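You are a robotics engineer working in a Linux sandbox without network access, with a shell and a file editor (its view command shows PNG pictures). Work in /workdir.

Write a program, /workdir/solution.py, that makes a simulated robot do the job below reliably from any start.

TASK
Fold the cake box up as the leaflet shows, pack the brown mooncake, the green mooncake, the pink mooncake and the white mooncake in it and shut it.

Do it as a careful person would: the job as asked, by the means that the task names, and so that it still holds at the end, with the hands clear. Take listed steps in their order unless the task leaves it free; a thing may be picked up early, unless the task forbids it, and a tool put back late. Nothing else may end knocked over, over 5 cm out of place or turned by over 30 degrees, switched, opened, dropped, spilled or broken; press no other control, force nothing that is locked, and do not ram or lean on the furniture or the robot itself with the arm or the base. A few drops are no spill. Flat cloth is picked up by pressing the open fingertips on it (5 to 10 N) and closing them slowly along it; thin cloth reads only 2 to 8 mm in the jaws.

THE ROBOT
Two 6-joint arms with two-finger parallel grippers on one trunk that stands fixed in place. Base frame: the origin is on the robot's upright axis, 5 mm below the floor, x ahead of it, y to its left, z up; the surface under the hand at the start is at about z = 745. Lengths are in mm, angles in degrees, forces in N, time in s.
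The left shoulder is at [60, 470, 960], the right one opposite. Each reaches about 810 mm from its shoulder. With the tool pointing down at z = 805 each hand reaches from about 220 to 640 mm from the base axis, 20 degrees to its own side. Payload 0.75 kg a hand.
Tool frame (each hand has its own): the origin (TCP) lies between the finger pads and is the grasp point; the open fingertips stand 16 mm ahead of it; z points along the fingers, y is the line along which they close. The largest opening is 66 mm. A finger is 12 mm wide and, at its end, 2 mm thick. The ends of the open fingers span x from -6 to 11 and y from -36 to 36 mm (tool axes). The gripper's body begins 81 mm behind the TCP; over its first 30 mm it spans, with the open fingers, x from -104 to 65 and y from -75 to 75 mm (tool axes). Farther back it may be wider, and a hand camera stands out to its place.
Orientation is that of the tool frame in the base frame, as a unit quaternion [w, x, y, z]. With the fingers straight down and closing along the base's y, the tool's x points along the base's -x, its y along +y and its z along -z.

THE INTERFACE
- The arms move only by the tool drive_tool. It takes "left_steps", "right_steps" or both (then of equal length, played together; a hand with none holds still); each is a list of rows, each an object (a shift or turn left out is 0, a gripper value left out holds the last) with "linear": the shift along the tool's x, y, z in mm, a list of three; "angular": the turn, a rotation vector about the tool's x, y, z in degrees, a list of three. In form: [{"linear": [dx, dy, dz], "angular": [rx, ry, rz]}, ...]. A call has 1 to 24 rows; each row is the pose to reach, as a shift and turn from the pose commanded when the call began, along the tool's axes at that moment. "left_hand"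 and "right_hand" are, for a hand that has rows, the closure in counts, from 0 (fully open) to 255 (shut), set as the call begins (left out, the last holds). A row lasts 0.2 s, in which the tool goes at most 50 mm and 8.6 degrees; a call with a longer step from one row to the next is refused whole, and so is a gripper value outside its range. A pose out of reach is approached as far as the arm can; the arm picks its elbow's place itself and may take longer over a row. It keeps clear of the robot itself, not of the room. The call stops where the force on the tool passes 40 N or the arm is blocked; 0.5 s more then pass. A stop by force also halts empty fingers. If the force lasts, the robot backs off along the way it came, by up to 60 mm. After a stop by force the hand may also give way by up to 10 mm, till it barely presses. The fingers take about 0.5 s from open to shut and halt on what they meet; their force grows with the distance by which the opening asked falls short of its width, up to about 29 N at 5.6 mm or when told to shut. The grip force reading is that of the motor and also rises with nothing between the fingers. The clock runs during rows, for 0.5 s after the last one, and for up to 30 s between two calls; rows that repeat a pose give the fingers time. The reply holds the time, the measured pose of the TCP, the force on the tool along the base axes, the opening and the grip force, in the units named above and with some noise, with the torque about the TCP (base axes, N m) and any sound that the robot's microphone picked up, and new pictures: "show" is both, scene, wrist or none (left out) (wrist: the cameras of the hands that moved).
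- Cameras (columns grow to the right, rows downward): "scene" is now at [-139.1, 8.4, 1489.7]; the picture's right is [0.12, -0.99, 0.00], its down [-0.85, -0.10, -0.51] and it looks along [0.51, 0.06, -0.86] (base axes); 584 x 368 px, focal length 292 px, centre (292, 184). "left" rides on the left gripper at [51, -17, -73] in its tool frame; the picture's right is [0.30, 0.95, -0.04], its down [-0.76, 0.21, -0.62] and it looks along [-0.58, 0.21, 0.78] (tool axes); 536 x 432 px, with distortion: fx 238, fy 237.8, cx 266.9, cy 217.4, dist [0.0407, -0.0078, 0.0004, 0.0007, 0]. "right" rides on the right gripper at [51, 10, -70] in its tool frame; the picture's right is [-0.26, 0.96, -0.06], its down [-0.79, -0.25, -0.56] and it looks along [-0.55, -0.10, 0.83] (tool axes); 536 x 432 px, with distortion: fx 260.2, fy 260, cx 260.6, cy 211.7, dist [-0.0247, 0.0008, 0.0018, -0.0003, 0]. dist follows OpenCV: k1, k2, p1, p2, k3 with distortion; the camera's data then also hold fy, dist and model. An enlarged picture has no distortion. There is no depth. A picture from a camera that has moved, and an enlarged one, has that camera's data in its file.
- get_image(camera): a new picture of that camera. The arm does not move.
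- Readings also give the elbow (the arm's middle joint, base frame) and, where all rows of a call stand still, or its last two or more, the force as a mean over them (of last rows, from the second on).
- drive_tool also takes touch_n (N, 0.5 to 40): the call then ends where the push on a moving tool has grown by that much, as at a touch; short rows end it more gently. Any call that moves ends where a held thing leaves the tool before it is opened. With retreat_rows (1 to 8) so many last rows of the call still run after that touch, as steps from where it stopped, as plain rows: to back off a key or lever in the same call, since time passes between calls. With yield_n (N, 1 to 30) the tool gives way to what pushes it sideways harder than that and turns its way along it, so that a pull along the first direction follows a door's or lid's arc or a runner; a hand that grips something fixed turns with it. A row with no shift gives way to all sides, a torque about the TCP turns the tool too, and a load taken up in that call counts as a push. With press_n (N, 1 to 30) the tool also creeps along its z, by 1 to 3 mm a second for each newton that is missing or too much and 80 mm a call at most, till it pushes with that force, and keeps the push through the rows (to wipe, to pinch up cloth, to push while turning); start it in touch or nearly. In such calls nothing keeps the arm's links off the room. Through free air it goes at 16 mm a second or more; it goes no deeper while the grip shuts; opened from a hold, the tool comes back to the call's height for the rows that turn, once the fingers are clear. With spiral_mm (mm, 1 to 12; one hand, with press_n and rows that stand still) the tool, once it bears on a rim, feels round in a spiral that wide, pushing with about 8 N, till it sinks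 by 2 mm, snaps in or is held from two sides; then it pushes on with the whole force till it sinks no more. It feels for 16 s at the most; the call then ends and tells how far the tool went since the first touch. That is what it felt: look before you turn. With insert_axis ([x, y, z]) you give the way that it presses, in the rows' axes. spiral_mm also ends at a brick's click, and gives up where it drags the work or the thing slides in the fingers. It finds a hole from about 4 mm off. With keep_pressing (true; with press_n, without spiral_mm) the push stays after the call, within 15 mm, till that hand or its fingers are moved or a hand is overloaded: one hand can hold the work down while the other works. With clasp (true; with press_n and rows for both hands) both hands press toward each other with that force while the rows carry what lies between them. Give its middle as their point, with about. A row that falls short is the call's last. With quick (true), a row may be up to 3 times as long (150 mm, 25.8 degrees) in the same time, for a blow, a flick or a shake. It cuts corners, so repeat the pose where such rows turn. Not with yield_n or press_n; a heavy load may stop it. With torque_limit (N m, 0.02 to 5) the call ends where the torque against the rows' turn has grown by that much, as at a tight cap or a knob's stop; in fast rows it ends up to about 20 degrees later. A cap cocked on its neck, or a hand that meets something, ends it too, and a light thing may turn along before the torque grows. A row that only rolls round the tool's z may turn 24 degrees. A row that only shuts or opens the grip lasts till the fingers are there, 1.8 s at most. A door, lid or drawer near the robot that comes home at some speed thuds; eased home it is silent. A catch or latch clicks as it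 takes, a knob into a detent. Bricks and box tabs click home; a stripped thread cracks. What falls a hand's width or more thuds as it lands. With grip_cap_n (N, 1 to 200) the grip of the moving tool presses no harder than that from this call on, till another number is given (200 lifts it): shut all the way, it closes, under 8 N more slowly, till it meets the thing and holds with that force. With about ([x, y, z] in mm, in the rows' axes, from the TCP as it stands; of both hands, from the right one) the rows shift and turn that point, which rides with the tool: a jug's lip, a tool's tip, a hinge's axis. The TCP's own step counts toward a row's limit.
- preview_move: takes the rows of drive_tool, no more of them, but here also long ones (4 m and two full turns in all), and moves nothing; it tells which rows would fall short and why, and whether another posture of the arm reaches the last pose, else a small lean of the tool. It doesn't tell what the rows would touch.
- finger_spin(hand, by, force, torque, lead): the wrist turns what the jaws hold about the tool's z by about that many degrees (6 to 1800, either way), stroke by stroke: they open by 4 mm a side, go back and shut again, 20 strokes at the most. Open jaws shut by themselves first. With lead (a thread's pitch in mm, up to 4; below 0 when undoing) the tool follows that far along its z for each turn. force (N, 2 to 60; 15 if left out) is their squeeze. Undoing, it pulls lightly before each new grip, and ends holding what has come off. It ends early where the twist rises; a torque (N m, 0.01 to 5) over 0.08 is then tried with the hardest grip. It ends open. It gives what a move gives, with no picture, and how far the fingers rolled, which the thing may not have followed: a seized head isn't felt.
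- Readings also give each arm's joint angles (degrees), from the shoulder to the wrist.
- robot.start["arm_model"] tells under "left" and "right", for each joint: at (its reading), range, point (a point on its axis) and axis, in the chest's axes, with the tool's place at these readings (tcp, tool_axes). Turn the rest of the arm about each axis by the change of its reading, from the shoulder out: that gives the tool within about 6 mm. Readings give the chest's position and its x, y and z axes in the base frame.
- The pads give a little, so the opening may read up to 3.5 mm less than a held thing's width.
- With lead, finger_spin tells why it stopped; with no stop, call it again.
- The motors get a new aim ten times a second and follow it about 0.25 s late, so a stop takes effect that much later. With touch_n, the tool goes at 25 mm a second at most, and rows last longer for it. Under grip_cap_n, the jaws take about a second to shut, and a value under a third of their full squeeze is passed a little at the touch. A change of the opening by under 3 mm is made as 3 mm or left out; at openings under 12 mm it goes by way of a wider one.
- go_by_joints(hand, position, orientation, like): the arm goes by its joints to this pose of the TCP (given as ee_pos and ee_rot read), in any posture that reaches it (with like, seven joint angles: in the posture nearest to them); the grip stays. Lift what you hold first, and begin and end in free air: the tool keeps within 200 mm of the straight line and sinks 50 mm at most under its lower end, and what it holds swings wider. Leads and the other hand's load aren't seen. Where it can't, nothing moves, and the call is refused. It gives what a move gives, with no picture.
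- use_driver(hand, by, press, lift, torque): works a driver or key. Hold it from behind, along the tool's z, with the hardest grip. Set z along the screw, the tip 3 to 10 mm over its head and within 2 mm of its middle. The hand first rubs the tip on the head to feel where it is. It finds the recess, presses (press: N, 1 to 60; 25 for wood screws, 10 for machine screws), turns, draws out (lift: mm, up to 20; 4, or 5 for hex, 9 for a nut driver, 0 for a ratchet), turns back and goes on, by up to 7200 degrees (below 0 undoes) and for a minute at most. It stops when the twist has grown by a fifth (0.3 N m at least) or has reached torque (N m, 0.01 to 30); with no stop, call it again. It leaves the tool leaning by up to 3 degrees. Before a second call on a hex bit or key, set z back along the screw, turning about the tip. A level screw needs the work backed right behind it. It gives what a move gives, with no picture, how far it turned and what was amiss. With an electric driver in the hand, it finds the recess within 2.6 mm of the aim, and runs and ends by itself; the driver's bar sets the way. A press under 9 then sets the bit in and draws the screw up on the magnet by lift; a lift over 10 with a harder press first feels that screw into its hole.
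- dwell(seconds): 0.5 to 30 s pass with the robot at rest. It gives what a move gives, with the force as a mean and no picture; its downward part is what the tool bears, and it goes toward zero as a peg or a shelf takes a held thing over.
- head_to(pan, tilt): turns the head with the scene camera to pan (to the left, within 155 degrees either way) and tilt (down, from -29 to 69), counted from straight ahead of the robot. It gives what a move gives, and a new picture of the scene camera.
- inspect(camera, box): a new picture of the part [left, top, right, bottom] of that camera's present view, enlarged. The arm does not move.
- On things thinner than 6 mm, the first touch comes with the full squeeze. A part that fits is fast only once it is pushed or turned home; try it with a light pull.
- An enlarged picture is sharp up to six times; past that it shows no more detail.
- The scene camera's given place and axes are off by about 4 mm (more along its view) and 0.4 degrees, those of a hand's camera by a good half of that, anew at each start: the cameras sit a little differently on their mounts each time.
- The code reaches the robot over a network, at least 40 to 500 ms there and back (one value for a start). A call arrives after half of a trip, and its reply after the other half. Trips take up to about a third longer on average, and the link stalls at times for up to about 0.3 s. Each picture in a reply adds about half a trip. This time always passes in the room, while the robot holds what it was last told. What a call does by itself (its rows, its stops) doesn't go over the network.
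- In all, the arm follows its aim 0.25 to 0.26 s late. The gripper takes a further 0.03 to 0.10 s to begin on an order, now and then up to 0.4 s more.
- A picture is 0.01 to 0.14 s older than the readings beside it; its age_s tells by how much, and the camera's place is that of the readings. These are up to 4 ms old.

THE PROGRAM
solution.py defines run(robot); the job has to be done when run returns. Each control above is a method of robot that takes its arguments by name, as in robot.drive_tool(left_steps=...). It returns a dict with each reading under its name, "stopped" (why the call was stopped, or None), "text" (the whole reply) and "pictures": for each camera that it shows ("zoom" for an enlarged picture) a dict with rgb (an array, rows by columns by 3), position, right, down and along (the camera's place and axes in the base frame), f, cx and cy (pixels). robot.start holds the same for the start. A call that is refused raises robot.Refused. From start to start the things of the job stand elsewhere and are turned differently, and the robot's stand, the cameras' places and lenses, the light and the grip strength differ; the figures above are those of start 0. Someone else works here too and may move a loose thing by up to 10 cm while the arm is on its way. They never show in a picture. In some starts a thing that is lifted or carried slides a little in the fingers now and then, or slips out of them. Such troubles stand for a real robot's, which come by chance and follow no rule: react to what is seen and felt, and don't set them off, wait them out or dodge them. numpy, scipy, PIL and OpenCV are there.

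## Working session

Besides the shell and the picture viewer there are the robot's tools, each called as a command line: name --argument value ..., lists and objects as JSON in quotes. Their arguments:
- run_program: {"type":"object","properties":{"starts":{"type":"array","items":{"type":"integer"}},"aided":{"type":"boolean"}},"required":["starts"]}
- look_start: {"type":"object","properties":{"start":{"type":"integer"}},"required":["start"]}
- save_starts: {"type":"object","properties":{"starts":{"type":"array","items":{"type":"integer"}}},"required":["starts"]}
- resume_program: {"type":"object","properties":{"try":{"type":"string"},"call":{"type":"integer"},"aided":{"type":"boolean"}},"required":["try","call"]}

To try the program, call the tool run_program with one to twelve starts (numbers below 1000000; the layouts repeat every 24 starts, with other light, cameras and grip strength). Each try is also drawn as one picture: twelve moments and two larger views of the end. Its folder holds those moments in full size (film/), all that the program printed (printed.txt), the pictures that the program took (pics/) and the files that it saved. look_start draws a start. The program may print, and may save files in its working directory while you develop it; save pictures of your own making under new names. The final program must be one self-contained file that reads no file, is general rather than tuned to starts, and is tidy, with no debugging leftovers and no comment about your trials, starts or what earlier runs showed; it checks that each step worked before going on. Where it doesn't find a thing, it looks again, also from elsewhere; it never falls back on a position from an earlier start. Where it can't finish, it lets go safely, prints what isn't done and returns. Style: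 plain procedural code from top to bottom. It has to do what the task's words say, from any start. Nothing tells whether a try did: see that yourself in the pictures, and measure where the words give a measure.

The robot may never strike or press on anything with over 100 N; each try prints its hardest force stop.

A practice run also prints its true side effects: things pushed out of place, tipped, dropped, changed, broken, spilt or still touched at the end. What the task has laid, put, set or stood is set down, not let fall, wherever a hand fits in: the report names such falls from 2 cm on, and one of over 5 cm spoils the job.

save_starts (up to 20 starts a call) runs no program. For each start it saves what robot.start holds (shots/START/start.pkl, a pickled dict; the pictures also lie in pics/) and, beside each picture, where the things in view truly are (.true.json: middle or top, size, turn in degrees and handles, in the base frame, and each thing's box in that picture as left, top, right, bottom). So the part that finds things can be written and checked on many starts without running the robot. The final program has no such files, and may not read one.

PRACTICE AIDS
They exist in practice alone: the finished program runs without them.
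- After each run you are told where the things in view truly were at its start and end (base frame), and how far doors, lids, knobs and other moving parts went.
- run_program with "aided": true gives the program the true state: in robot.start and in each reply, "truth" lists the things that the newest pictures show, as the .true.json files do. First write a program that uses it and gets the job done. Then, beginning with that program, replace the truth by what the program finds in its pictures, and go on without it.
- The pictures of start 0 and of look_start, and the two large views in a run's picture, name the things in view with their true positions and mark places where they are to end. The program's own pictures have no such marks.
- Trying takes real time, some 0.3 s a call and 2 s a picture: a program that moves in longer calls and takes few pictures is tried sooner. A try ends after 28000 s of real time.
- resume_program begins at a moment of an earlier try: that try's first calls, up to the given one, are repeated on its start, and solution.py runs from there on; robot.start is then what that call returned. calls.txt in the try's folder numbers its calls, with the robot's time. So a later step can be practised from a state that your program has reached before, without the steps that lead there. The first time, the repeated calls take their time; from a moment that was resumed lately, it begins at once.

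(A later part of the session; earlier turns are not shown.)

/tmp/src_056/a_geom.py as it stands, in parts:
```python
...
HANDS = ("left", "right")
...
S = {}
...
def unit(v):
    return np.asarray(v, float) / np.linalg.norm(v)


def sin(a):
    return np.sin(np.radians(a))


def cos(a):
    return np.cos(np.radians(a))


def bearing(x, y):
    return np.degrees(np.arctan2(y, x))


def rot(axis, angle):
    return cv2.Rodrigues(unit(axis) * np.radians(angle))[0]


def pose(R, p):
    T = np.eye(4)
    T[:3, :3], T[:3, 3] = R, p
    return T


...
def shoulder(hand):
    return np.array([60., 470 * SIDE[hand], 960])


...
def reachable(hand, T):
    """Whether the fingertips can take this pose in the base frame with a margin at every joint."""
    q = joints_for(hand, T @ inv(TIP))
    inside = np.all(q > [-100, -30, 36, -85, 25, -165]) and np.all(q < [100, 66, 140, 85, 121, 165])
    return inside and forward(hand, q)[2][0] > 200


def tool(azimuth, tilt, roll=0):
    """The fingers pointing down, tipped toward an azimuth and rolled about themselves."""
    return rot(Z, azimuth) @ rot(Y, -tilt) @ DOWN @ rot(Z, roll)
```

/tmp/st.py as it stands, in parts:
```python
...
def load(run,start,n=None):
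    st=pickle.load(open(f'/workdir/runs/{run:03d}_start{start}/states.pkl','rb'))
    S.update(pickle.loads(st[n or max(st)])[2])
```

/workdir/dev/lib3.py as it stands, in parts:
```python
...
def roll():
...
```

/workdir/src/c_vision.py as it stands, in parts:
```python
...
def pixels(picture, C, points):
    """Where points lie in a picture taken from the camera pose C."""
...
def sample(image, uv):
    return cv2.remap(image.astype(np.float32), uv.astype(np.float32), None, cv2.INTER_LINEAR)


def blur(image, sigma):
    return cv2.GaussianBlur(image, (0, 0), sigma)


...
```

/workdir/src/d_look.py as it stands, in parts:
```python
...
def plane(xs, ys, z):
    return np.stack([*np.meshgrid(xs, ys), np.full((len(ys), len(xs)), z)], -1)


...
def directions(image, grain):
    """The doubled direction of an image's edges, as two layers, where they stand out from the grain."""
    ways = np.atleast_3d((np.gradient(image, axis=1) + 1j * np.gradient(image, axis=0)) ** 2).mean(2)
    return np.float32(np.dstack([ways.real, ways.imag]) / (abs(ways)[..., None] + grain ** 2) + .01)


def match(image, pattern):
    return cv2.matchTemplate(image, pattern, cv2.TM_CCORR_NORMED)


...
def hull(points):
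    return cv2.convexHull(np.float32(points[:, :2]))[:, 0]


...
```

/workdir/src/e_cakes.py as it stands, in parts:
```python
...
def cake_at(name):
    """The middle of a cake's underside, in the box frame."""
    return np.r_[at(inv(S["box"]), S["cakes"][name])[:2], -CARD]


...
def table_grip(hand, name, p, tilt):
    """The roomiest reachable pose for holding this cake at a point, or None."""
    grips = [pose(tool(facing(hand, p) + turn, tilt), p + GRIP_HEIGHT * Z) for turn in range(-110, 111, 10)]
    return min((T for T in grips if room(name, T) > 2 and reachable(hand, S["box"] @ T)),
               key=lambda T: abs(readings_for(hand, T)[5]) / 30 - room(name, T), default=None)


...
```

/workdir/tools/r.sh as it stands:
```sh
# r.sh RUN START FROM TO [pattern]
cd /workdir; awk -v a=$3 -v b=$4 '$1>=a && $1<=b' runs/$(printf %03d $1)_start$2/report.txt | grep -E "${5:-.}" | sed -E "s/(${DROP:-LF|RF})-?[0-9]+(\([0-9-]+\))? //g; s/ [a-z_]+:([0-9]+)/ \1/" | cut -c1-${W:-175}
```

run_program --starts '[0,4,5,6,7,8,9,10]' --aided true

```text
start 0: the program ran to its end; ended at 1058 s after 512 calls; force stops 1, the hardest at 40 N; side effects: none; picture: runs/061_start0/film.png
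truly, at the start (base frame, mm): cake box middle [538.0, 267.0, 747.0], turned -20.0 degrees; brown mooncake middle [522.0, -210.0, 759.0], turned -67.0 degrees; cake box inside top [538.0, 269.0, 748.0], turned -20.0 degrees; green mooncake middle [382.0, 49.0, 759.0], turned -173.0 degrees; pink mooncake middle [393.0, -256.0, 759.0], turned -83.0 degrees; white mooncake middle [564.0, 18.0, 759.0], turned 136.0 degrees; cake box left front ear middle [397.0, 210.0, 747.0], turned to -0.0 degrees (shut 90.0, open 0.0); cake box inner wall middle [483.0, 117.0, 747.0], turned to -0.0 degrees (shut 90.0, open 0.0); cake box wall top middle [492.0, 144.0, 747.0], turned to -0.0 degrees (shut 90.0, open 0.0); cake box left side middle [432.0, 306.0, 747.0], turned to -0.0 degrees (shut 90.0, open 0.0); cake box front wall middle [502.0, 171.0, 747.0], turned to -0.0 degrees (shut 90.0, open 0.0); cake box left back ear middle [467.0, 401.0, 747.0], turned to 0.0 degrees (shut 90.0, open 0.0); cake box right front ear middle [607.0, 132.0, 747.0], turned to -0.0 degrees (shut 90.0, open 0.0)
truly, at the end (base frame, mm): cake box middle [451.0, 1.0, 747.0], turned 2.0 degrees; brown mooncake middle [613.0, -307.0, 759.0], turned -80.0 degrees; cake box inside top [451.0, 3.0, 748.0], turned 2.0 degrees; green mooncake middle [646.0, -150.0, 759.0], turned 168.0 degrees; pink mooncake middle [631.0, -229.0, 759.0], turned -114.0 degrees; white mooncake middle [712.0, 585.0, 759.0], turned -174.0 degrees; cake box wall top middle [453.0, -73.0, 798.0], turned to 84.4 degrees (shut 90.0, open 0.0); cake box front wall middle [453.0, -76.0, 772.0], turned to 89.5 degrees (shut 90.0, open 0.0); cake box inner wall middle [453.0, -69.0, 773.0], turned to 94.7 degrees (shut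 90.0, open 0.0); cake box right front ear middle [510.0, -71.0, 773.0], turned to 89.6 degrees (shut 90.0, open 0.0); cake box left front ear middle [395.0, -74.0, 773.0], turned to 89.6 degrees (shut 90.0, open 0.0); cake box right side middle [537.0, 3.0, 772.0], turned to 89.2 degrees (shut 90.0, open 0.0); cake box left side middle [364.0, -1.0, 772.0], turned to 89.3 degrees (shut 90.0, open 0.0); cake box right back ear middle [507.0, 78.0, 773.0], turned to 84.7 degrees (shut 90.0, open 0.0); cake box left back ear middle [390.0, 76.0, 773.0], turned to 83.6 degrees (shut 90.0, open 0.0); cake box back wall middle [448.0, 103.0, 747.0], turned to -0.0 degrees (shut 90.0, open 0.0)
truly, parts that move: cake box left front ear turns from 90 (shut) to 0 (open) degrees: -0 at the start, -20.9 to 147.7 on the way, 89.6 at the end; cake box inner wall turns from 90 (shut) to 0 (open) degrees: -0 at the start, -0 to 123.8 on the way, 94.7 at the end; cake box wall top turns from 90 (shut) to 0 (open) degrees: -0 at the start, -0.1 to 85.2 on the way, 84.4 at the end; cake box left side turns from 90 (shut) to 0 (open) degrees: -0 at the start, -0 to 143.9 on the way, 89.3 at the end; cake box front wall turns from 90 (shut) to 0 (open) degrees: -0 at the start, -3.7 to 92.9 on the way, 89.5 at the end; cake box left back ear turns from 90 (shut) to 0 (open) degrees: 0 at the start, -20.9 to 148.4 on the way, 83.6 at the end; cake box right front ear turns from 90 (shut) to 0 (open) degrees: -0 at the start, -13.2 to 148.7 on the way, 89.6 at the end; cake box left lid wing turns from 90 (shut) to 0 (open) degrees: 0 at the start, 0 to 0.1 on the way, 0.1 at the end
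FAILED 512 RuntimeError('a pose was out of reach')

start 4: the program ran to its end; ended at 1608 s after 733 calls; force stops 0; side effects: none; picture: runs/061_start4/film.png
truly, at the start (base frame, mm): cake box middle [496.0, 279.0, 735.0], turned 14.0 degrees; brown mooncake middle [583.0, -253.0, 745.0], turned -13.0 degrees; cake box inside top [495.0, 281.0, 736.0], turned 14.0 degrees; green mooncake middle [481.0, 5.0, 745.0], turned 24.0 degrees; pink mooncake middle [360.0, -32.0, 745.0], turned -58.0 degrees; white mooncake middle [425.0, -121.0, 745.0], turned -47.0 degrees; cake box left side middle [387.0, 252.0, 735.0], turned to -0.0 degrees (shut 90.0, open 0.0); cake box left front ear middle [412.0, 153.0, 735.0], turned to -0.0 degrees (shut 90.0, open 0.0); cake box left back ear middle [362.0, 351.0, 735.0], turned to 0.0 degrees (shut 90.0, open 0.0); cake box front wall middle [521.0, 180.0, 735.0], turned to -0.0 degrees (shut 90.0, open 0.0); cake box back wall middle [471.0, 378.0, 735.0], turned to -0.0 degrees (shut 90.0, open 0.0); cake box wall top middle [528.0, 152.0, 735.0], turned to -0.0 degrees (shut 90.0, open 0.0); cake box inner wall middle [535.0, 124.0, 735.0], turned to -0.0 degrees (shut 90.0, open 0.0); cake box right side middle [605.0, 307.0, 735.0], turned to -0.0 degrees (shut 90.0, open 0.0); cake box left lid wing middle [348.0, 451.0, 735.0], turned to 0.0 degrees (shut 90.0, open 0.0); cake box right front ear middle [629.0, 207.0, 735.0], turned to -0.0 degrees (shut 90.0, open 0.0)
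truly, at the end (base frame, mm): cake box middle [379.0, -28.0, 735.0], turned -3.0 degrees
truly, parts that move: cake box left side turns from 90 (shut) to 0 (open) degrees: -0 at the start, -0 to 145.5 on the way, 89 at the end; cake box left front ear turns from 90 (shut) to 0 (open) degrees: -0 at the start, -25.4 to 148 on the way, 89.6 at the end; cake box left back ear turns from 90 (shut) to 0 (open) degrees: 0 at the start, -25.3 to 148.3 on the way, 89.4 at the end; cake box front wall turns from 90 (shut) to 0 (open) degrees: -0 at the start, -3 to 93.5 on the way, 89.5 at the end; cake box back wall turns from 90 (shut) to 0 (open) degrees: -0 at the start, -2 to 90.5 on the way, 87.7 at the end; cake box wall top turns from 90 (shut) to 0 (open) degrees: -0 at the start, -0.1 to 85.5 on the way, 84.6 at the end; cake box inner wall turns from 90 (shut) to 0 (open) degrees: -0 at the start, -0 to 120.5 on the way, 94.6 at the end; cake box right side turns from 90 (shut) to 0 (open) degrees: -0 at the start, -0 to 141.8 on the way, 89.4 at the end
done

start 5: the program ran to its end; ended at 1647 s after 821 calls; force stops 0; side effects: none; picture: runs/061_start5/film.png
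truly, at the start (base frame, mm): cake box middle [491.0, 219.0, 748.0], turned 15.0 degrees; brown mooncake middle [327.0, -81.0, 759.0], turned 70.0 degrees; cake box inside top [491.0, 221.0, 749.0], turned 15.0 degrees; green mooncake middle [458.0, -128.0, 759.0], turned 52.0 degrees; pink mooncake middle [326.0, -142.0, 759.0], turned 121.0 degrees; white mooncake middle [308.0, 86.0, 759.0], turned -141.0 degrees; cake box left side middle [383.0, 190.0, 748.0], turned to -0.0 degrees (shut 90.0, open 0.0); cake box left front ear middle [410.0, 91.0, 748.0], turned to -0.0 degrees (shut 90.0, open 0.0); cake box left back ear middle [356.0, 288.0, 748.0], turned to 0.0 degrees (shut 90.0, open 0.0); cake box inner wall middle [533.0, 65.0, 748.0], turned to -0.0 degrees (shut 90.0, open 0.0); cake box wall top middle [525.0, 93.0, 748.0], turned to -0.0 degrees (shut 90.0, open 0.0); cake box front wall middle [518.0, 121.0, 748.0], turned to -0.0 degrees (shut 90.0, open 0.0); cake box back wall middle [464.0, 318.0, 748.0], turned to -0.0 degrees (shut 90.0, open 0.0); cake box left lid wing middle [340.0, 388.0, 748.0], turned to 0.0 degrees (shut 90.0, open 0.0); cake box lid middle [439.0, 412.0, 748.0], turned to 0.0 degrees (shut 90.0, open 0.0); cake box right side middle [599.0, 249.0, 748.0], turned to -0.0 degrees (shut 90.0, open 0.0)
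truly, at the end (base frame, mm): cake box middle [390.0, -17.0, 748.0], turned -2.0 degrees; brown mooncake middle [663.0, -273.0, 759.0], turned 3.0 degrees; cake box inside top [390.0, -15.0, 749.0], turned -2.0 degrees; green mooncake middle [568.0, -256.0, 759.0], turned 34.0 degrees; pink mooncake middle [600.0, -173.0, 759.0], turned 69.0 degrees; white mooncake middle [632.0, -95.0, 759.0], turned -138.0 degrees; cake box right side middle [477.0, -19.0, 774.0], turned to 89.0 degrees (shut 90.0, open 0.0); cake box right front ear middle [445.0, -92.0, 774.0], turned to 89.6 degrees (shut 90.0, open 0.0); cake box wall top middle [387.0, -90.0, 799.0], turned to 85.0 degrees (shut 90.0, open 0.0); cake box front wall middle [387.0, -93.0, 774.0], turned to 89.5 degrees (shut 90.0, open 0.0); cake box inner wall middle [388.0, -86.0, 774.0], turned to 94.1 degrees (shut 90.0, open 0.0); cake box right back ear middle [450.0, 58.0, 774.0], turned to 84.2 degrees (shut 90.0, open 0.0); cake box back wall middle [393.0, 86.0, 748.0], turned to 0.0 degrees (shut 90.0, open 0.0); cake box left side middle [303.0, -14.0, 774.0], turned to 89.0 degrees (shut 90.0, open 0.0); cake box right lid wing middle [479.0, 183.0, 767.0], turned to 87.4 degrees (shut 90.0, open 0.0); cake box left back ear middle [333.0, 61.0, 774.0], turned to 84.0 degrees (shut 90.0, open 0.0)
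truly, parts that move: cake box left side turns from 90 (shut) to 0 (open) degrees: -0 at the start, -0 to 144.4 on the way, 89 at the end; cake box left front ear turns from 90 (shut) to 0 (open) degrees: -0 at the start, -22.3 to 147.7 on the way, 89.6 at the end; cake box left back ear turns from 90 (shut) to 0 (open) degrees: 0 at the start, -22.2 to 148.3 on the way, 84 at the end; cake box inner wall turns from 90 (shut) to 0 (open) degrees: -0 at the start, -0 to 121.2 on the way, 94.1 at the end; cake box wall top turns from 90 (shut) to 0 (open) degrees: -0 at the start, -0.1 to 85.8 on the way, 85 at the end; cake box front wall turns from 90 (shut) to 0 (open) degrees: -0 at the start, -3.3 to 93 on the way, 89.5 at the end; cake box back wall turns from 90 (shut) to 0 (open) degrees: -0 at the start, -2.2 to 0.4 on the way, 0 at the end; cake box left lid wing turns from 90 (shut) to 0 (open) degrees: 0 at the start, 0 to 154.9 on the way, 89.4 at the end
FAILED 821 RuntimeError('a mooncake stays out of reach')

start 6: the program ran to its end; ended at 1113 s after 563 calls; force stops 0; side effects: none; picture: runs/061_start6/film.png
truly, at the start (base frame, mm): cake box middle [398.0, 308.0, 741.0], turned 46.0 degrees; brown mooncake middle [321.0, -23.0, 753.0], turned -119.0 degrees; cake box inside top [397.0, 310.0, 742.0], turned 46.0 degrees; green mooncake middle [479.0, -309.0, 753.0], turned 41.0 degrees; pink mooncake middle [409.0, -289.0, 753.0], turned -88.0 degrees; white mooncake middle [467.0, -64.0, 753.0], turned 174.0 degrees; cake box left front ear middle [396.0, 157.0, 741.0], turned to -0.0 degrees (shut 90.0, open 0.0); cake box left side middle [321.0, 227.0, 741.0], turned to 0.0 degrees (shut 90.0, open 0.0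); cake box front wall middle [473.0, 238.0, 741.0], turned to -0.0 degrees (shut 90.0, open 0.0); cake box wall top middle [494.0, 218.0, 741.0], turned to -0.0 degrees (shut 90.0, open 0.0); cake box inner wall middle [514.0, 198.0, 741.0], turned to -0.0 degrees (shut 90.0, open 0.0); cake box left back ear middle [248.0, 297.0, 741.0], turned to 0.0 degrees (shut 90.0, open 0.0); cake box back wall middle [324.0, 379.0, 741.0], turned to -0.0 degrees (shut 90.0, open 0.0); cake box right front ear middle [550.0, 319.0, 741.0], turned to -0.0 degrees (shut 90.0, open 0.0); cake box right side middle [476.0, 390.0, 741.0], turned to -0.0 degrees (shut 90.0, open 0.0); cake box right back ear middle [402.0, 460.0, 741.0], turned to 0.0 degrees (shut 90.0, open 0.0)
truly, at the end (base frame, mm): cake box middle [389.0, -23.0, 741.0], turned 0.0 degrees; brown mooncake middle [638.0, -246.0, 753.0], turned 173.0 degrees; cake box inside top [389.0, -22.0, 742.0], turned 0.0 degrees; green mooncake middle [559.0, -279.0, 753.0], turned 71.0 degrees; white mooncake middle [617.0, -118.0, 753.0], turned 123.0 degrees; cake box wall top middle [389.0, -97.0, 792.0], turned to 82.9 degrees (shut 90.0, open 0.0); cake box front wall middle [389.0, -100.0, 766.0], turned to 89.5 degrees (shut 90.0, open 0.0); cake box inner wall middle [389.0, -93.0, 767.0], turned to 96.3 degrees (shut 90.0, open 0.0); cake box left front ear middle [331.0, -97.0, 767.0], turned to 89.6 degrees (shut 90.0, open 0.0); cake box right side middle [476.0, -23.0, 766.0], turned to 89.0 degrees (shut 90.0, open 0.0); cake box left side middle [302.0, -23.0, 766.0], turned to 89.0 degrees (shut 90.0, open 0.0); cake box right back ear middle [448.0, 53.0, 767.0], turned to 83.0 degrees (shut 90.0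, open 0.0); cake box left back ear middle [330.0, 53.0, 767.0], turned to 83.4 degrees (shut 90.0, open 0.0); cake box back wall middle [389.0, 79.0, 741.0], turned to -0.0 degrees (shut 90.0, open 0.0); cake box lid middle [389.0, 176.0, 741.0], turned to 0.0 degrees (shut 90.0, open 0.0); cake box left lid wing middle [288.0, 179.0, 741.0], turned to 0.1 degrees (shut 90.0, open 0.0)
truly, parts that move: cake box left front ear turns from 90 (shut) to 0 (open) degrees: -0 at the start, -11.9 to 148 on the way, 89.6 at the end; cake box left side turns from 90 (shut) to 0 (open) degrees: 0 at the start, 0 to 140.5 on the way, 89 at the end; cake box front wall turns from 90 (shut) to 0 (open) degrees: -0 at the start, -3 to 91.5 on the way, 89.5 at the end; cake box wall top turns from 90 (shut) to 0 (open) degrees: -0 at the start, -0.1 to 82.9 on the way, 82.9 at the end; cake box inner wall turns from 90 (shut) to 0 (open) degrees: -0 at the start, -0 to 121.7 on the way, 96.3 at the end; cake box left back ear turns from 90 (shut) to 0 (open) degrees: 0 at the start, -11.8 to 148.3 on the way, 83.4 at the end; cake box back wall turns from 90 (shut) to 0 (open) degrees: -0 at the start, -1.7 to 0.5 on the way, -0 at the end; cake box right front ear turns from 90 (shut) to 0 (open) degrees: -0 at the start, -11.6 to 147.6 on the way, 89.6 at the end
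FAILED 563 RuntimeError('a pose was out of reach')

start 7: the program ran to its end; ended at 1468 s after 765 calls; force stops 0; side effects: none; picture: runs/061_start7/film.png
truly, at the start (base frame, mm): cake box middle [493.0, 294.0, 745.0], turned 28.0 degrees; brown mooncake middle [417.0, -125.0, 755.0], turned 61.0 degrees; cake box inside top [493.0, 295.0, 746.0], turned 28.0 degrees; green mooncake middle [530.0, -41.0, 755.0], turned 18.0 degrees; pink mooncake middle [342.0, -7.0, 755.0], turned 8.0 degrees; white mooncake middle [416.0, 55.0, 755.0], turned 7.0 degrees; cake box left side middle [394.0, 242.0, 745.0], turned to -0.0 degrees (shut 90.0, open 0.0); cake box back wall middle [446.0, 384.0, 745.0], turned to -0.0 degrees (shut 90.0, open 0.0); cake box left back ear middle [347.0, 332.0, 745.0], turned to 0.0 degrees (shut 90.0, open 0.0); cake box front wall middle [541.0, 203.0, 745.0], turned to -0.0 degrees (shut 90.0, open 0.0); cake box left front ear middle [441.0, 151.0, 745.0], turned to -0.0 degrees (shut 90.0, open 0.0); cake box right side middle [593.0, 346.0, 745.0], turned to -0.0 degrees (shut 90.0, open 0.0); cake box right back ear middle [545.0, 436.0, 745.0], turned to 0.0 degrees (shut 90.0, open 0.0); cake box wall top middle [554.0, 178.0, 745.0], turned to -0.0 degrees (shut 90.0, open 0.0); cake box lid middle [401.0, 470.0, 745.0], turned to 0.0 degrees (shut 90.0, open 0.0); cake box left lid wing middle [310.0, 426.0, 745.0], turned to 0.0 degrees (shut 90.0, open 0.0)
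truly, at the end (base frame, mm): cake box middle [395.0, -16.0, 745.0], turned 0.0 degrees; brown mooncake middle [633.0, -77.0, 755.0], turned 21.0 degrees; cake box inside top [395.0, -14.0, 746.0], turned 0.0 degrees; green mooncake middle [601.0, -157.0, 755.0], turned 6.0 degrees; pink mooncake middle [570.0, 611.0, 755.0], turned 73.0 degrees; white mooncake middle [588.0, 531.0, 755.0], turned 64.0 degrees; cake box lid flap middle [397.0, 265.0, 763.0], turned to 59.4 degrees (shut 90.0, open 0.0); cake box left lid wing middle [313.0, 187.0, 764.0], turned to 86.8 degrees (shut 90.0, open 0.0)
truly, parts that move: cake box left side turns from 90 (shut) to 0 (open) degrees: -0 at the start, -0 to 147.7 on the way, 89.7 at the end; cake box back wall turns from 90 (shut) to 0 (open) degrees: -0 at the start, -2 to 2.7 on the way, -0 at the end; cake box left back ear turns from 90 (shut) to 0 (open) degrees: 0 at the start, -30.4 to 148.4 on the way, 81 at the end; cake box front wall turns from 90 (shut) to 0 (open) degrees: -0 at the start, -3.8 to 92.2 on the way, 89.4 at the end; cake box left front ear turns from 90 (shut) to 0 (open) degrees: -0 at the start, -30.5 to 147.7 on the way, 89.6 at the end; cake box right side turns from 90 (shut) to 0 (open) degrees: -0 at the start, -0 to 142.4 on the way, 89.2 at the end; cake box right back ear turns from 90 (shut) to 0 (open) degrees: 0 at the start, -16.4 to 147.5 on the way, 83.5 at the end; cake box wall top turns from 90 (shut) to 0 (open) degrees: -0 at the start, -0.1 to 88.9 on the way, 87.3 at the end
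FAILED 765 RuntimeError('there is no way to move the brown mooncake')

start 8: the program ran to its end; ended at 1581 s after 818 calls; force stops 0; side effects: none; picture: runs/061_start8/film.png
truly, at the start (base frame, mm): cake box middle [490.0, 354.0, 737.0], turned 23.0 degrees; brown mooncake middle [445.0, 134.0, 748.0], turned 106.0 degrees; cake box inside top [489.0, 355.0, 738.0], turned 23.0 degrees; green mooncake middle [389.0, 42.0, 748.0], turned -179.0 degrees; pink mooncake middle [512.0, 0.0, 748.0], turned 134.0 degrees; white mooncake middle [312.0, 213.0, 748.0], turned 155.0 degrees; cake box left back ear middle [347.0, 405.0, 737.0], turned to 0.0 degrees (shut 90.0, open 0.0); cake box left side middle [386.0, 311.0, 737.0], turned to -0.0 degrees (shut 90.0, open 0.0); cake box back wall middle [450.0, 448.0, 737.0], turned to -0.0 degrees (shut 90.0, open 0.0); cake box left lid wing middle [318.0, 502.0, 737.0], turned to 0.0 degrees (shut 90.0, open 0.0); cake box lid middle [413.0, 538.0, 737.0], turned to 0.0 degrees (shut 90.0, open 0.0); cake box left front ear middle [426.0, 216.0, 737.0], turned to -0.0 degrees (shut 90.0, open 0.0); cake box front wall middle [529.0, 259.0, 737.0], turned to -0.0 degrees (shut 90.0, open 0.0); cake box right back ear middle [554.0, 491.0, 737.0], turned to 0.0 degrees (shut 90.0, open 0.0); cake box right side middle [593.0, 397.0, 737.0], turned to -0.0 degrees (shut 90.0, open 0.0); cake box wall top middle [540.0, 233.0, 737.0], turned to -0.0 degrees (shut 90.0, open 0.0)
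truly, at the end (base frame, mm): cake box middle [393.0, -16.0, 737.0], turned 0.0 degrees; brown mooncake middle [579.0, 33.0, 748.0], turned 139.0 degrees; cake box inside top [393.0, -15.0, 738.0], turned 0.0 degrees; green mooncake middle [613.0, -63.0, 748.0], turned 150.0 degrees; pink mooncake middle [597.0, -145.0, 748.0], turned 119.0 degrees; cake box right side middle [480.0, -17.0, 762.0], turned to 88.9 degrees (shut 90.0, open 0.0); cake box right back ear middle [452.0, 60.0, 763.0], turned to 83.8 degrees (shut 90.0, open 0.0); cake box right lid wing middle [475.0, 186.0, 756.0], turned to 89.5 degrees (shut 90.0, open 0.0); cake box back wall middle [393.0, 86.0, 737.0], turned to -0.0 degrees (shut 90.0, open 0.0); cake box inner wall middle [393.0, -86.0, 764.0], turned to 97.1 degrees (shut 90.0, open 0.0); cake box wall top middle [393.0, -90.0, 788.0], turned to 82.0 degrees (shut 90.0, open 0.0); cake box lid middle [393.0, 183.0, 737.0], turned to 0.0 degrees (shut 90.0, open 0.0); cake box front wall middle [393.0, -93.0, 762.0], turned to 89.5 degrees (shut 90.0, open 0.0); cake box left back ear middle [334.0, 60.0, 763.0], turned to 83.7 degrees (shut 90.0, open 0.0); cake box left side middle [306.0, -16.0, 762.0], turned to 88.9 degrees (shut 90.0, open 0.0); cake box lid flap middle [393.0, 265.0, 755.0], turned to 59.3 degrees (shut 90.0, open 0.0)
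truly, parts that move: cake box left back ear turns from 90 (shut) to 0 (open) degrees: 0 at the start, -40.9 to 148.6 on the way, 83.7 at the end; cake box left side turns from 90 (shut) to 0 (open) degrees: -0 at the start, -0 to 149.9 on the way, 88.9 at the end; cake box back wall turns from 90 (shut) to 0 (open) degrees: -0 at the start, -1.7 to 0.5 on the way, -0 at the end; cake box left lid wing turns from 90 (shut) to 0 (open) degrees: 0 at the start, 0 to 152.4 on the way, 87.3 at the end; cake box lid turns from 90 (shut) to 0 (open) degrees: 0 at the start, 0 to 1.6 on the way, 0 at the end; cake box left front ear turns from 90 (shut) to 0 (open) degrees: -0 at the start, -41 to 147.8 on the way, 89.6 at the end; cake box front wall turns from 90 (shut) to 0 (open) degrees: -0 at the start, -1.8 to 91.5 on the way, 89.5 at the end; cake box right back ear turns from 90 (shut) to 0 (open) degrees: 0 at the start, -16.9 to 149 on the way, 83.8 at the end
FAILED 818 RuntimeError('a mooncake stays out of reach')

start 9: the program ran to its end; ended at 1489 s after 691 calls; force stops 0; side effects: none; picture: runs/061_start9/film.png
truly, at the start (base frame, mm): cake box middle [428.0, 171.0, 737.0], turned 41.0 degrees; brown mooncake middle [642.0, -82.0, 748.0], turned 98.0 degrees; cake box inside top [427.0, 172.0, 739.0], turned 41.0 degrees; green mooncake middle [296.0, -74.0, 748.0], turned 46.0 degrees; pink mooncake middle [396.0, -180.0, 748.0], turned 100.0 degrees; white mooncake middle [465.0, -273.0, 748.0], turned -97.0 degrees; cake box left side middle [344.0, 97.0, 737.0], turned to 0.0 degrees (shut 90.0, open 0.0); cake box left back ear middle [277.0, 173.0, 737.0], turned to 0.0 degrees (shut 90.0, open 0.0); cake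 box left front ear middle [412.0, 20.0, 737.0], turned to -0.0 degrees (shut 90.0, open 0.0); cake box left lid wing middle [218.0, 256.0, 737.0], turned to 0.0 degrees (shut 90.0, open 0.0); cake box back wall middle [360.0, 248.0, 737.0], turned to -0.0 degrees (shut 90.0, open 0.0); cake box front wall middle [496.0, 94.0, 737.0], turned to -0.0 degrees (shut 90.0, open 0.0); cake box wall top middle [515.0, 73.0, 737.0], turned to -0.0 degrees (shut 90.0, open 0.0); cake box inner wall middle [534.0, 52.0, 737.0], turned to -0.0 degrees (shut 90.0, open 0.0); cake box lid middle [296.0, 320.0, 737.0], turned to -0.0 degrees (shut 90.0, open 0.0); cake box right side middle [512.0, 245.0, 737.0], turned to -0.0 degrees (shut 90.0, open 0.0)
truly, at the end (base frame, mm): cake box middle [390.0, -21.0, 737.0], turned -1.0 degrees; brown mooncake middle [642.0, -82.0, 748.0], turned 98.0 degrees; cake box inside top [390.0, -19.0, 739.0], turned -1.0 degrees; green mooncake middle [631.0, -331.0, 748.0], turned 19.0 degrees; pink mooncake middle [581.0, -205.0, 748.0], turned 136.0 degrees; white mooncake middle [554.0, -285.0, 748.0], turned -63.0 degrees; cake box lid flap middle [392.0, 259.0, 756.0], turned to 64.1 degrees (shut 90.0, open 0.0); cake box left lid wing middle [309.0, 183.0, 757.0], turned to 87.1 degrees (shut 90.0, open 0.0)
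truly, parts that move: cake box left side turns from 90 (shut) to 0 (open) degrees: 0 at the start, 0 to 148.1 on the way, 88.9 at the end; cake box left back ear turns from 90 (shut) to 0 (open) degrees: 0 at the start, -27.8 to 148.7 on the way, 84.7 at the end; cake box left front ear turns from 90 (shut) to 0 (open) degrees: -0 at the start, -27.8 to 147.8 on the way, 89.6 at the end; cake box left lid wing turns from 90 (shut) to 0 (open) degrees: 0 at the start, 0 to 151.6 on the way, 87.1 at the end; cake box back wall turns from 90 (shut) to 0 (open) degrees: -0 at the start, -1.1 to 0.3 on the way, 0 at the end; cake box front wall turns from 90 (shut) to 0 (open) degrees: -0 at the start, -2 to 91.5 on the way, 89.5 at the end; cake box wall top turns from 90 (shut) to 0 (open) degrees: -0 at the start, -0.1 to 83.6 on the way, 83.5 at the end; cake box inner wall turns from 90 (shut) to 0 (open) degrees: -0 at the start, -0 to 120.3 on the way, 95.6 at the end
FAILED 691 RuntimeError('there is no way to move the brown mooncake')

start 10: the program ran to its end; ended at 1343 s after 651 calls; force stops 0; side effects: none; picture: runs/061_start10/film.png
truly, at the start (base frame, mm): cake box middle [355.0, 234.0, 743.0], turned 9.0 degrees; brown mooncake middle [397.0, -174.0, 755.0], turned 36.0 degrees; cake box inside top [354.0, 236.0, 744.0], turned 9.0 degrees; green mooncake middle [455.0, -38.0, 755.0], turned 93.0 degrees; pink mooncake middle [501.0, 11.0, 755.0], turned -102.0 degrees; white mooncake middle [336.0, 18.0, 755.0], turned 82.0 degrees; cake box front wall middle [370.0, 133.0, 743.0], turned to -0.0 degrees (shut 90.0, open 0.0); cake box left side middle [244.0, 217.0, 743.0], turned to -0.0 degrees (shut 90.0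, open 0.0); cake box back wall middle [339.0, 335.0, 743.0], turned to 0.0 degrees (shut 90.0, open 0.0); cake box right side middle [465.0, 251.0, 743.0], turned to -0.0 degrees (shut 90.0, open 0.0); cake box wall top middle [375.0, 104.0, 743.0], turned to -0.0 degrees (shut 90.0, open 0.0); cake box left front ear middle [260.0, 115.0, 743.0], turned to -0.0 degrees (shut 90.0, open 0.0); cake box right front ear middle [481.0, 150.0, 743.0], turned to -0.0 degrees (shut 90.0, open 0.0); cake box inner wall middle [379.0, 76.0, 743.0], turned to -0.0 degrees (shut 90.0, open 0.0); cake box left back ear middle [228.0, 317.0, 743.0], turned to 0.0 degrees (shut 90.0, open 0.0); cake box right back ear middle [449.0, 352.0, 743.0], turned to 0.0 degrees (shut 90.0, open 0.0)
truly, at the end (base frame, mm): cake box middle [423.0, -15.0, 743.0], turned -1.0 degrees; brown mooncake middle [600.0, -203.0, 755.0], turned -20.0 degrees; cake box inside top [423.0, -13.0, 745.0], turned -1.0 degrees; green mooncake middle [693.0, -186.0, 755.0], turned 48.0 degrees; pink mooncake middle [615.0, -121.0, 755.0], turned -97.0 degrees; white mooncake middle [614.0, 67.0, 755.0], turned 145.0 degrees; cake box lid flap middle [427.0, 269.0, 759.0], turned to 50.9 degrees (shut 90.0, open 0.0); cake box left lid wing middle [343.0, 188.0, 762.0], turned to 87.6 degrees (shut 90.0, open 0.0)
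truly, parts that move: cake box front wall turns from 90 (shut) to 0 (open) degrees: -0 at the start, -0.5 to 92.7 on the way, 89.5 at the end; cake box left side turns from 90 (shut) to 0 (open) degrees: -0 at the start, -0 to 141.4 on the way, 88.9 at the end; cake box back wall turns from 90 (shut) to 0 (open) degrees: 0 at the start, -2.3 to 0.1 on the way, -0 at the end; cake box right side turns from 90 (shut) to 0 (open) degrees: -0 at the start, -0 to 141 on the way, 88.9 at the end; cake box wall top turns from 90 (shut) to 0 (open) degrees: -0 at the start, -0.1 to 83.2 on the way, 82.4 at the end; cake box left front ear turns from 90 (shut) to 0 (open) degrees: -0 at the start, -14.2 to 148.1 on the way, 89.6 at the end; cake box right front ear turns from 90 (shut) to 0 (open) degrees: -0 at the start, -13.2 to 148.2 on the way, 89.6 at the end; cake box inner wall turns from 90 (shut) to 0 (open) degrees: -0 at the start, -0 to 122.3 on the way, 96.8 at the end
FAILED 651 RuntimeError('there is no way to move the green mooncake')
```

```bash
cd /workdir && for s in 0 6; do echo == $s; tail -n 7 runs/061_start$s/report.txt | cut -c1-260; done; for s in 5 7 8 9 10; do echo == $s; grep -E "^[0-9]+ (S|==|!!|K|P)" runs/061_start$s/report.txt | tail -n 7 | cut -c1-200; done
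```

```text
== 0
507 !! attempt failed roll_front a pose was out of reach
508 !! let_go:400  left hand out of reach, approached as far as the arm can: row 1 (row 1: the arm would meet the other arm; short by 13.0 mm and 0.0 degrees)
509 !! let_go:400  left hand out of reach, approached as far as the arm can: row 1 (row 1: the arm would meet the other arm; short by 17.0 mm and 0.0 degrees)
510 . let_go:400 | r 14.5,-75.9,1.7 e -2.2,-3.8,-5.6 g24/0 F -1,-1,-2
511 . let_go:400 | r 15.6,-75.4,37.4 e -1.8,-3.5,-8.9 g44/0 F -0,-0,-4
512 !! park:382  left hand out of reach, approached as far as the arm can: row 2 (row 2: the arm would meet the other arm; short by 4.0 mm and 0.0 degrees)
512 !! FAILED a pose was out of reach
== 6
558 !! attempt failed roll_front a pose was out of reach
559 !! let_go:400  left hand out of reach, approached as far as the arm can: row 1 (row 1: the arm would meet the other arm; short by 14.0 mm and 0.0 degrees)
560 !! let_go:400  left hand out of reach, approached as far as the arm can: row 1 (row 1: the arm would meet the other arm; short by 17.0 mm and 0.0 degrees)
561 . let_go:400 | r 19.5,-78.5,0.6 e -0.3,-1.2,-6.1 g24/0 F 1,1,-4
562 . let_go:400 | r 17.4,-80.8,34.0 e -3.0,-4.0,-11.6 g44/0 F -0,-1,-7
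563 !! park:382  left hand out of reach, approached as far as the arm can: row 2 (row 2: the arm would meet the other arm; short by 6.0 mm and 0.0 degrees)
563 !! FAILED a pose was out of reach
== 5
742 S brown 662,-273(-1,0) pink 598,-172(-2,1) green 567,-256(-1,0) white 631,-96(-2,0)
756 S brown 662,-273(-1,0) pink 598,-172(-2,1) green 567,-256(-1,0) white 585,-14(-4,0)
770 S brown 662,-273(-1,0) pink 598,-172(-2,1) green 567,-256(-1,0) white 630,-93(-3,1)
784 S brown 662,-273(-1,0) pink 598,-172(-2,1) green 567,-256(-1,0) white 583,-12(-3,1)
798 S brown 662,-273(-1,0) pink 598,-172(-2,1) green 567,-256(-1,0) white 631,-92(-3,1)
812 S pink 598,-172(-2,1) brown 662,-273(-1,0) green 567,-256(-1,0) white 580,-14(-4,1)
821 !! FAILED a mooncake stays out of reach
== 7
541 !! roll_front:1269 stopped in row 2 (right hand): the held thing left the tool; the commanded pose is now the measured one
554 !! roll_front:1284  heard: click, click
566 == step 4 t1129 real 1477
585 !! lift_panel:1161 stopped in row 16 (left hand): the held thing left the tool; the commanded pose is now the measured one
762 == step 5 t1465 real 1911
765 S brown 631,-79(-2,-2) pink 566,607(-4,-4) green 599,-159(-2,-2) white 584,527(-4,-4)
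765 !! FAILED there is no way to move the brown mooncake
== 8
766 S brown 599,113(1,0) green 615,-64(2,-1) pink 598,-146(1,-1) white 679,400(0,-1)
772 !! carry:949 stopped in row 1 (left hand): the held thing left the tool; the commanded pose is now the measured one
772 !! attempt failed carry stopped in row 1 (left hand): the held thing left the tool; the commanded pose i
781 S brown 598,115(1,-1) green 615,-64(2,-1) pink 598,-146(1,-1) white 679,400(0,-1)
795 S brown 581,32(1,-1) green 615,-64(2,-1) pink 598,-146(1,-1) white 679,400(0,-1)
809 S brown 597,113(1,-1) green 615,-64(2,-1) pink 598,-146(1,-1) white 679,400(0,-1)
818 !! FAILED a mooncake stays out of reach
== 9
515 !! lift_panel:1161 stopped in row 23 (left hand): the held thing left the tool; the commanded pose is now the measured one
591 !! lift_panel:1161 stopped in row 8 (left hand): the held thing left the tool; the commanded pose is now the measured one
592 !! lift_panel:1161 stopped in row 5 (left hand): the held thing left the tool; the commanded pose is now the measured one
652 !! lift_panel:1161 stopped in row 4 (left hand): the held thing left the tool; the commanded pose is now the measured one
688 == step 5 t1485 real 1893
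691 S brown 643,-85(1,-3) green 631,-334(0,-3) white 553,-287(-1,-2) pink 581,-207(0,-2)
691 !! FAILED there is no way to move the brown mooncake
== 10
484 !! lift_panel:1156 stopped in row 1 (left hand): the held thing left the tool; the commanded pose is now the measured one
566 !! lift_panel:1161 stopped in row 16 (left hand): the held thing left the tool; the commanded pose is now the measured one
567 !! lift_panel:1161 stopped in row 3 (left hand): the held thing left the tool; the commanded pose is now the measured one
619 !! lift_panel:1161 stopped in row 13 (left hand): the held thing left the tool; the commanded pose is now the measured one
648 == step 5 t1340 real 1674
651 S brown 600,-209(0,-6) pink 615,-127(0,-6) green 694,-193(1,-7) white 615,62(1,-5)
651 !! FAILED there is no way to move the green mooncake
```

```bash
cd /workdir && cat /tmp/st.py; cat > /tmp/w2.py <<'EOF'
exec(open('/tmp/st.py').read())
for st,n in ((9,688),(10,648),(7,762)):
    load(61,st,n)
    print(st, S['box'][:3,3].round(), {k:v.round() for k,v in S['cakes'].items()}, S['table'].min(0), S['table'].max(0))
    for k in S['cakes']:
        print('  ',k, round(np.hypot(*(S['cakes'][k]-shoulder('right'))[:2])), round(np.hypot(*(S['cakes'][k]-shoulder('left'))[:2])), [(h[0],t) for h in HANDS for t in (20,25,32,38,44,50) if table_grip(h,k,cake_at(k),t) is not None])
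for t in (0,10,20,25,32,38,44,50):
    r=[d for d in range(200,900,2) if reachable('right',pose(tool(30,t),shoulder('right')*(1,1,0)+rot(Z,30)@[d,0,750]))]
    print(t,min(r),max(r))
EOF
python3 /tmp/w2.py; sh tools/r.sh 61 0 498 507 | cut -c1-230;  W=260 sh tools/r.sh 61 6 548 558
```

```text
import pickle,glob,sys
for f in sorted(glob.glob('/workdir/src/*.py')): exec(open(f).read())
np.set_printoptions(suppress=True,precision=1,linewidth=200)
def load(run,start,n=None):
    st=pickle.load(open(f'/workdir/runs/{run:03d}_start{start}/states.pkl','rb'))
    S.update(pickle.loads(st[n or max(st)])[2])
9 [392. -22. 739.] {'brown': array([643., -85., 762.]), 'green': array([ 631., -334.,  762.]), 'white': array([ 553., -287.,  762.]), 'pink': array([ 581., -207.,  762.])} [ 228. -394.] [848. 698.]
   brown 699 805 [('r', 38), ('r', 44), ('r', 50)]
   green 587 986 [('r', 20), ('r', 25), ('r', 32), ('r', 38), ('r', 44), ('r', 50)]
   white 526 903 [('r', 20), ('r', 25), ('r', 32), ('r', 38), ('r', 44), ('r', 50)]
   pink 584 854 [('r', 20), ('r', 25), ('r', 32), ('r', 38), ('r', 44), ('r', 50)]
10 [423. -19. 743.] {'brown': array([ 601., -209.,  766.]), 'green': array([ 694., -193.,  766.]), 'pink': array([ 615., -127.,  766.]), 'white': array([615.,  62., 766.])} [ 226. -316.] [848. 698.]
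   brown 601 868 [('r', 20), ('r', 25), ('r', 32), ('r', 38), ('r', 44), ('r', 50)]
   green 692 917 [('r', 32), ('r', 38), ('r', 44)]
   pink 652 815 [('r', 20), ('r', 25), ('r', 32), ('r', 38), ('r', 44), ('r', 50)]
   white 769 689 [('l', 32), ('l', 38), ('l', 44), ('l', 50)]
7 [394. -18. 747.] {'brown': array([631., -79., 770.]), 'pink': array([566., 607., 770.]), 'green': array([ 599., -159.,  770.]), 'white': array([584., 527., 770.])} [ 224. -268.] [848. 698.]
   brown 692 792 [('r', 32), ('r', 38)]
   pink 1190 524 [('l', 20), ('l', 25), ('l', 32), ('l', 38), ('l', 44), ('l', 50)]
   green 622 828 [('r', 20), ('r', 25), ('r', 32), ('r', 38), ('r', 44), ('r', 50)]
   white 1126 527 [('l', 20), ('l', 25), ('l', 32), ('l', 38), ('l', 44), ('l', 50)]
0 260 588
10 386 626
20 510 660
25 568 676
32 638 694
38 688 708
498 . 1278 | l -62.9,-71.5,65.4 e 2.1,-0.5,2.4 g0/4 F 1,-2,-2
499 . 1280 | l -64.3,-70.1,56.3 e 0.7,0.9,3.3 g0/3 F -0,1,3
500 . 1281 | r 17.8,-73.4,15.0 e -4.2,-0.3,-5.5 g11/3 F -2,-1,-2
501 . 1282 | r 19.9,-71.4,17.5 e -2.1,1.7,-3.0 g9/8 F -1,0,-2 R 15,16,-8
502 . 1283 | l -62.9,-70.3,56.3 e 2.1,0.7,3.3 g0/3 F -0,1,18
503 !! 1284  heard: click, click
503 . 1284 | l -62.9,-69.1,54.5 e 2.1,1.9,1.5 g0/3 F -1,2,27 R 3,-4,24
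504 . 1285 | r 17.3,-72.0,2.3 e -2.8,-1.0,-9.5 g9/7 F 1,1,6
505 . 1286 | r 17.0,-72.1,1.1 e -0.3,-0.1,-1.2 g9/6 F 0,0,-0
506 . 1287 | r 17.2,-72.6,1.2 e -0.1,-0.6,-1.1 g18/0 F -0,0,-0
507 !! 1290  left hand out of reach, approached as far as the arm can: row 6 (row 6: the arm would meet the other arm; short by 15.0 mm and 2.0 degrees)
507 !! attempt failed roll_front a pose was out of reach
549 . 1278 | l -64.6,-69.2,58.7 e 0.4,1.8,-4.3 g0/25 F 0,-1,-1
550 . 1280 | l -64.6,-70.4,54.9 e 0.4,0.6,1.9 g0/25 F 0,-0,7
551 . 1281 | r 21.8,-74.1,16.1 e -0.2,-1.0,-4.4 g10/6 F -0,-0,-2
552 . 1282 | r 21.8,-74.2,16.0 e -0.2,-1.1,-4.5 g9/4 F -0,-0,-2
553 . 1283 | l -65.1,-71.3,54.2 e -0.1,-0.3,1.2 g0/25 F 0,-1,16
554 . 1284 | l -64.9,-70.0,52.6 e 0.1,1.0,-0.4 g0/25 F 0,-1,24 R 2,-3,24
555 !! 1285  heard: click, click
555 . 1285 | r 19.6,-75.5,0.8 e -2.2,-1.1,-9.0 g9/5 F 1,1,3
556 . 1286 | r 19.7,-75.3,0.6 e 0.1,0.2,-0.2 g9/4 F 0,0,0
557 . 1287 | r 19.9,-77.4,0.5 e 0.3,-2.0,-0.3 g18/0 F -0,-0,1
558 !! 1290  left hand out of reach, approached as far as the arm can: row 6 (row 6: the arm would meet the other arm; short by 12.0 mm and 1.0 degrees)
558 !! attempt failed roll_front a pose was out of reachTraceback (most recent call last):
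  File "/tmp/w2.py", line 9, in <module>
    print(t,min(r),max(r))
            ~~~^^^
ValueError: min() iterable argument is empty
```

```bash
cd /workdir && cat > /tmp/tum.py <<'EOF'
def cake_pattern(picture, C, p, normal, radius):
    """The directions of the edges that a cake at p, with its top facing along normal, has around p in a picture."""
    u = unit(np.cross(normal, [.1, .2, 1]))
    round_ = np.array([rot(normal, a) @ u for a in range(0, 360, 10)])

    def ring(size, height):
        return pixels(picture, C, p + radius * (size * round_ + height * normal)) - pixels(picture, C, p) + 45
    base, shoulder_, top = ring(.97, -.54), ring(.97, .3), ring(.78, .54)
    curves = [hull(np.r_[base, shoulder_, top])] + ([top, ring(.14, .54)] if normal @ (C[:3, 3] - p) > 0 else [base])
    ways = np.zeros((91, 91, 2), np.float32)

    def doubled(v, weight):
        return [weight * cos(2 * bearing(*v)), weight * sin(2 * bearing(*v))]
    for a, b, out in zip(base, shoulder_, round_):
        if out @ unit(C[:3, 3] - p) > .1:
            cv2.line(ways, np.int32(a + .5), np.int32(b + .5), doubled(b - a, GW), 2)
    for curve in curves:
        for a, b in zip(curve, np.roll(curve, 1, 0)):
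            cv2.line(ways, np.int32(a + .5), np.int32(b + .5), doubled(np.float64(b - a), 1), 1)
    return blur(ways, 1.2)
GW=.15
def fit_cake(picture, C, p):
    scale = np.linalg.norm(p - C[:3, 3]) / picture["f"]
    small = picture | {key: picture[key] * scale for key in ("f", "cx", "cy")}
    small.pop('fy',None)
    image = blur(np.log(np.float32(picture["rgb"]) + 20), 1)
    ways = blur(cv2.resize(directions(image, GR), None, fx=scale, fy=scale, interpolation=cv2.INTER_AREA), .8)
    uv = pixels(small, C, p)
    ways = sample(ways, uv + plane(np.arange(-70, 71), np.arange(-70, 71), 0)[..., :2])
    fits = []
    for normal, radius in product([Z, -Z] + [rot(Z, a) @ X for a in range(0, 360, 12)], (23, 25, 27)):
        _, score, _, where = cv2.minMaxLoc(match(ways, cake_pattern(small, C, p, normal, radius)))
        ray = C[:3, :3] @ np.r_[(uv + where - 24.5 - (small["cx"], small["cy"])) / small["f"], 1]
        z = S["box"][2, 3] - 2 + radius * (1 - .46 * abs(normal[2]))
        fits.append((score, C[:3, 3] + ray * (z - C[2, 3]) / ray[2], normal, radius))
    return sorted(fits, key=lambda fit: -fit[0])
GR=.008
EOF
cat > /tmp/w3.py <<'EOF'
exec(open('/tmp/st.py').read())
exec(open('/tmp/tum.py').read())
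for a in sys.argv[1:]: exec(a)
D=pickle.load(open('runs/060_start3/tumble.pkl','rb'))
cols=[]
for d in D:
    col=[];S['box']=d['box'];s=''
    for k,(p,t,n) in d['near'].items():
        c=np.array(t['centre'])
        F=fit_cake(p,d['C'],c+(8,-6,0))
        sc,q,m,r=F[0]
        alt=next(f for f in F if f[2]@m<.5)
        s+=f" | {k[0]} {sc:.2f}/{alt[0]:.2f} {(q-c).round()} r{r} a{np.degrees(np.arccos(np.clip(m@n,-1,1))):.0f}"
        u,v=pixels(p,d['C'],c).astype(int);im=p['rgb'][...,::-1].copy()
        cv2.line(im,pixels(p,d['C'],q).astype(int),pixels(p,d['C'],q+40*m).astype(int),(255,0,0),1)
        cv2.circle(im,pixels(p,d['C'],q+40*m).astype(int),3,(255,0,0),-1)
        col.append(cv2.getRectSubPix(im,(170,150),(float(u),float(v))))
    print(s)
    cols.append(np.vstack(col))
cv2.imwrite('/tmp/a.png',np.hstack(cols))
EOF
time python3 /tmp/w3.py
```

```text
 | w 0.18/0.18 [-13. -24.   1.] r23 a90 | p 0.22/0.21 [  1. -24.   0.] r23 a14 | g 0.20/0.19 [13. 15. 13.] r25 a90 | b 0.26/0.25 [ -1. -20.   2.] r25 a164
 | w 0.19/0.18 [17. 16.  5.] r27 a170 | p 0.23/0.22 [-19. -17.   5.] r27 a86 | g 0.27/0.24 [ -5. -19.   0.] r23 a172 | b 0.17/0.16 [-13. -19.   1.] r23 a74
 | w 0.32/0.32 [ 7. 15.  1.] r23 a88 | p 0.34/0.30 [ 6. 16.  1.] r23 a0 | g 0.18/0.17 [-14. -26.  -8.] r27 a90 | b 0.34/0.32 [ 7. 12.  0.] r23 a168
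 | w 0.21/0.18 [ 5. 18.  5.] r27 a6 | p 0.21/0.20 [-5. 17.  5.] r27 a106 | g 0.17/0.17 [-19. -27.   2.] r25 a164 | b 0.21/0.18 [ 1. 18.  3.] r25 a76
 | w 0.23/0.20 [20. 14.  0.] r23 a90 | p 0.20/0.18 [-19. -24.  11.] r23 a90 | g 0.18/0.17 [ -6. -28.  -8.] r27 a90 | b 0.17/0.16 [22. 20. 15.] r27 a90
 | w 0.33/0.31 [13. 11.  2.] r25 a102 | p 0.20/0.19 [26. 18. 12.] r27 a90 | g 0.18/0.16 [ -5. -27.  -9.] r25 a90 | b 0.24/0.19 [ 21. -27.  12.] r27 a90
 | w 0.24/0.23 [ 26.  14. -27.] r23 a16 | p 0.21/0.21 [27. 13. 12.] r27 a90 | g 0.17/0.16 [ -6. -28.  -8.] r27 a90 | b 0.24/0.23 [-25. -30.  12.] r27 a90
real	0m13.316s
user	0m13.093s
sys	0m0.214s
```

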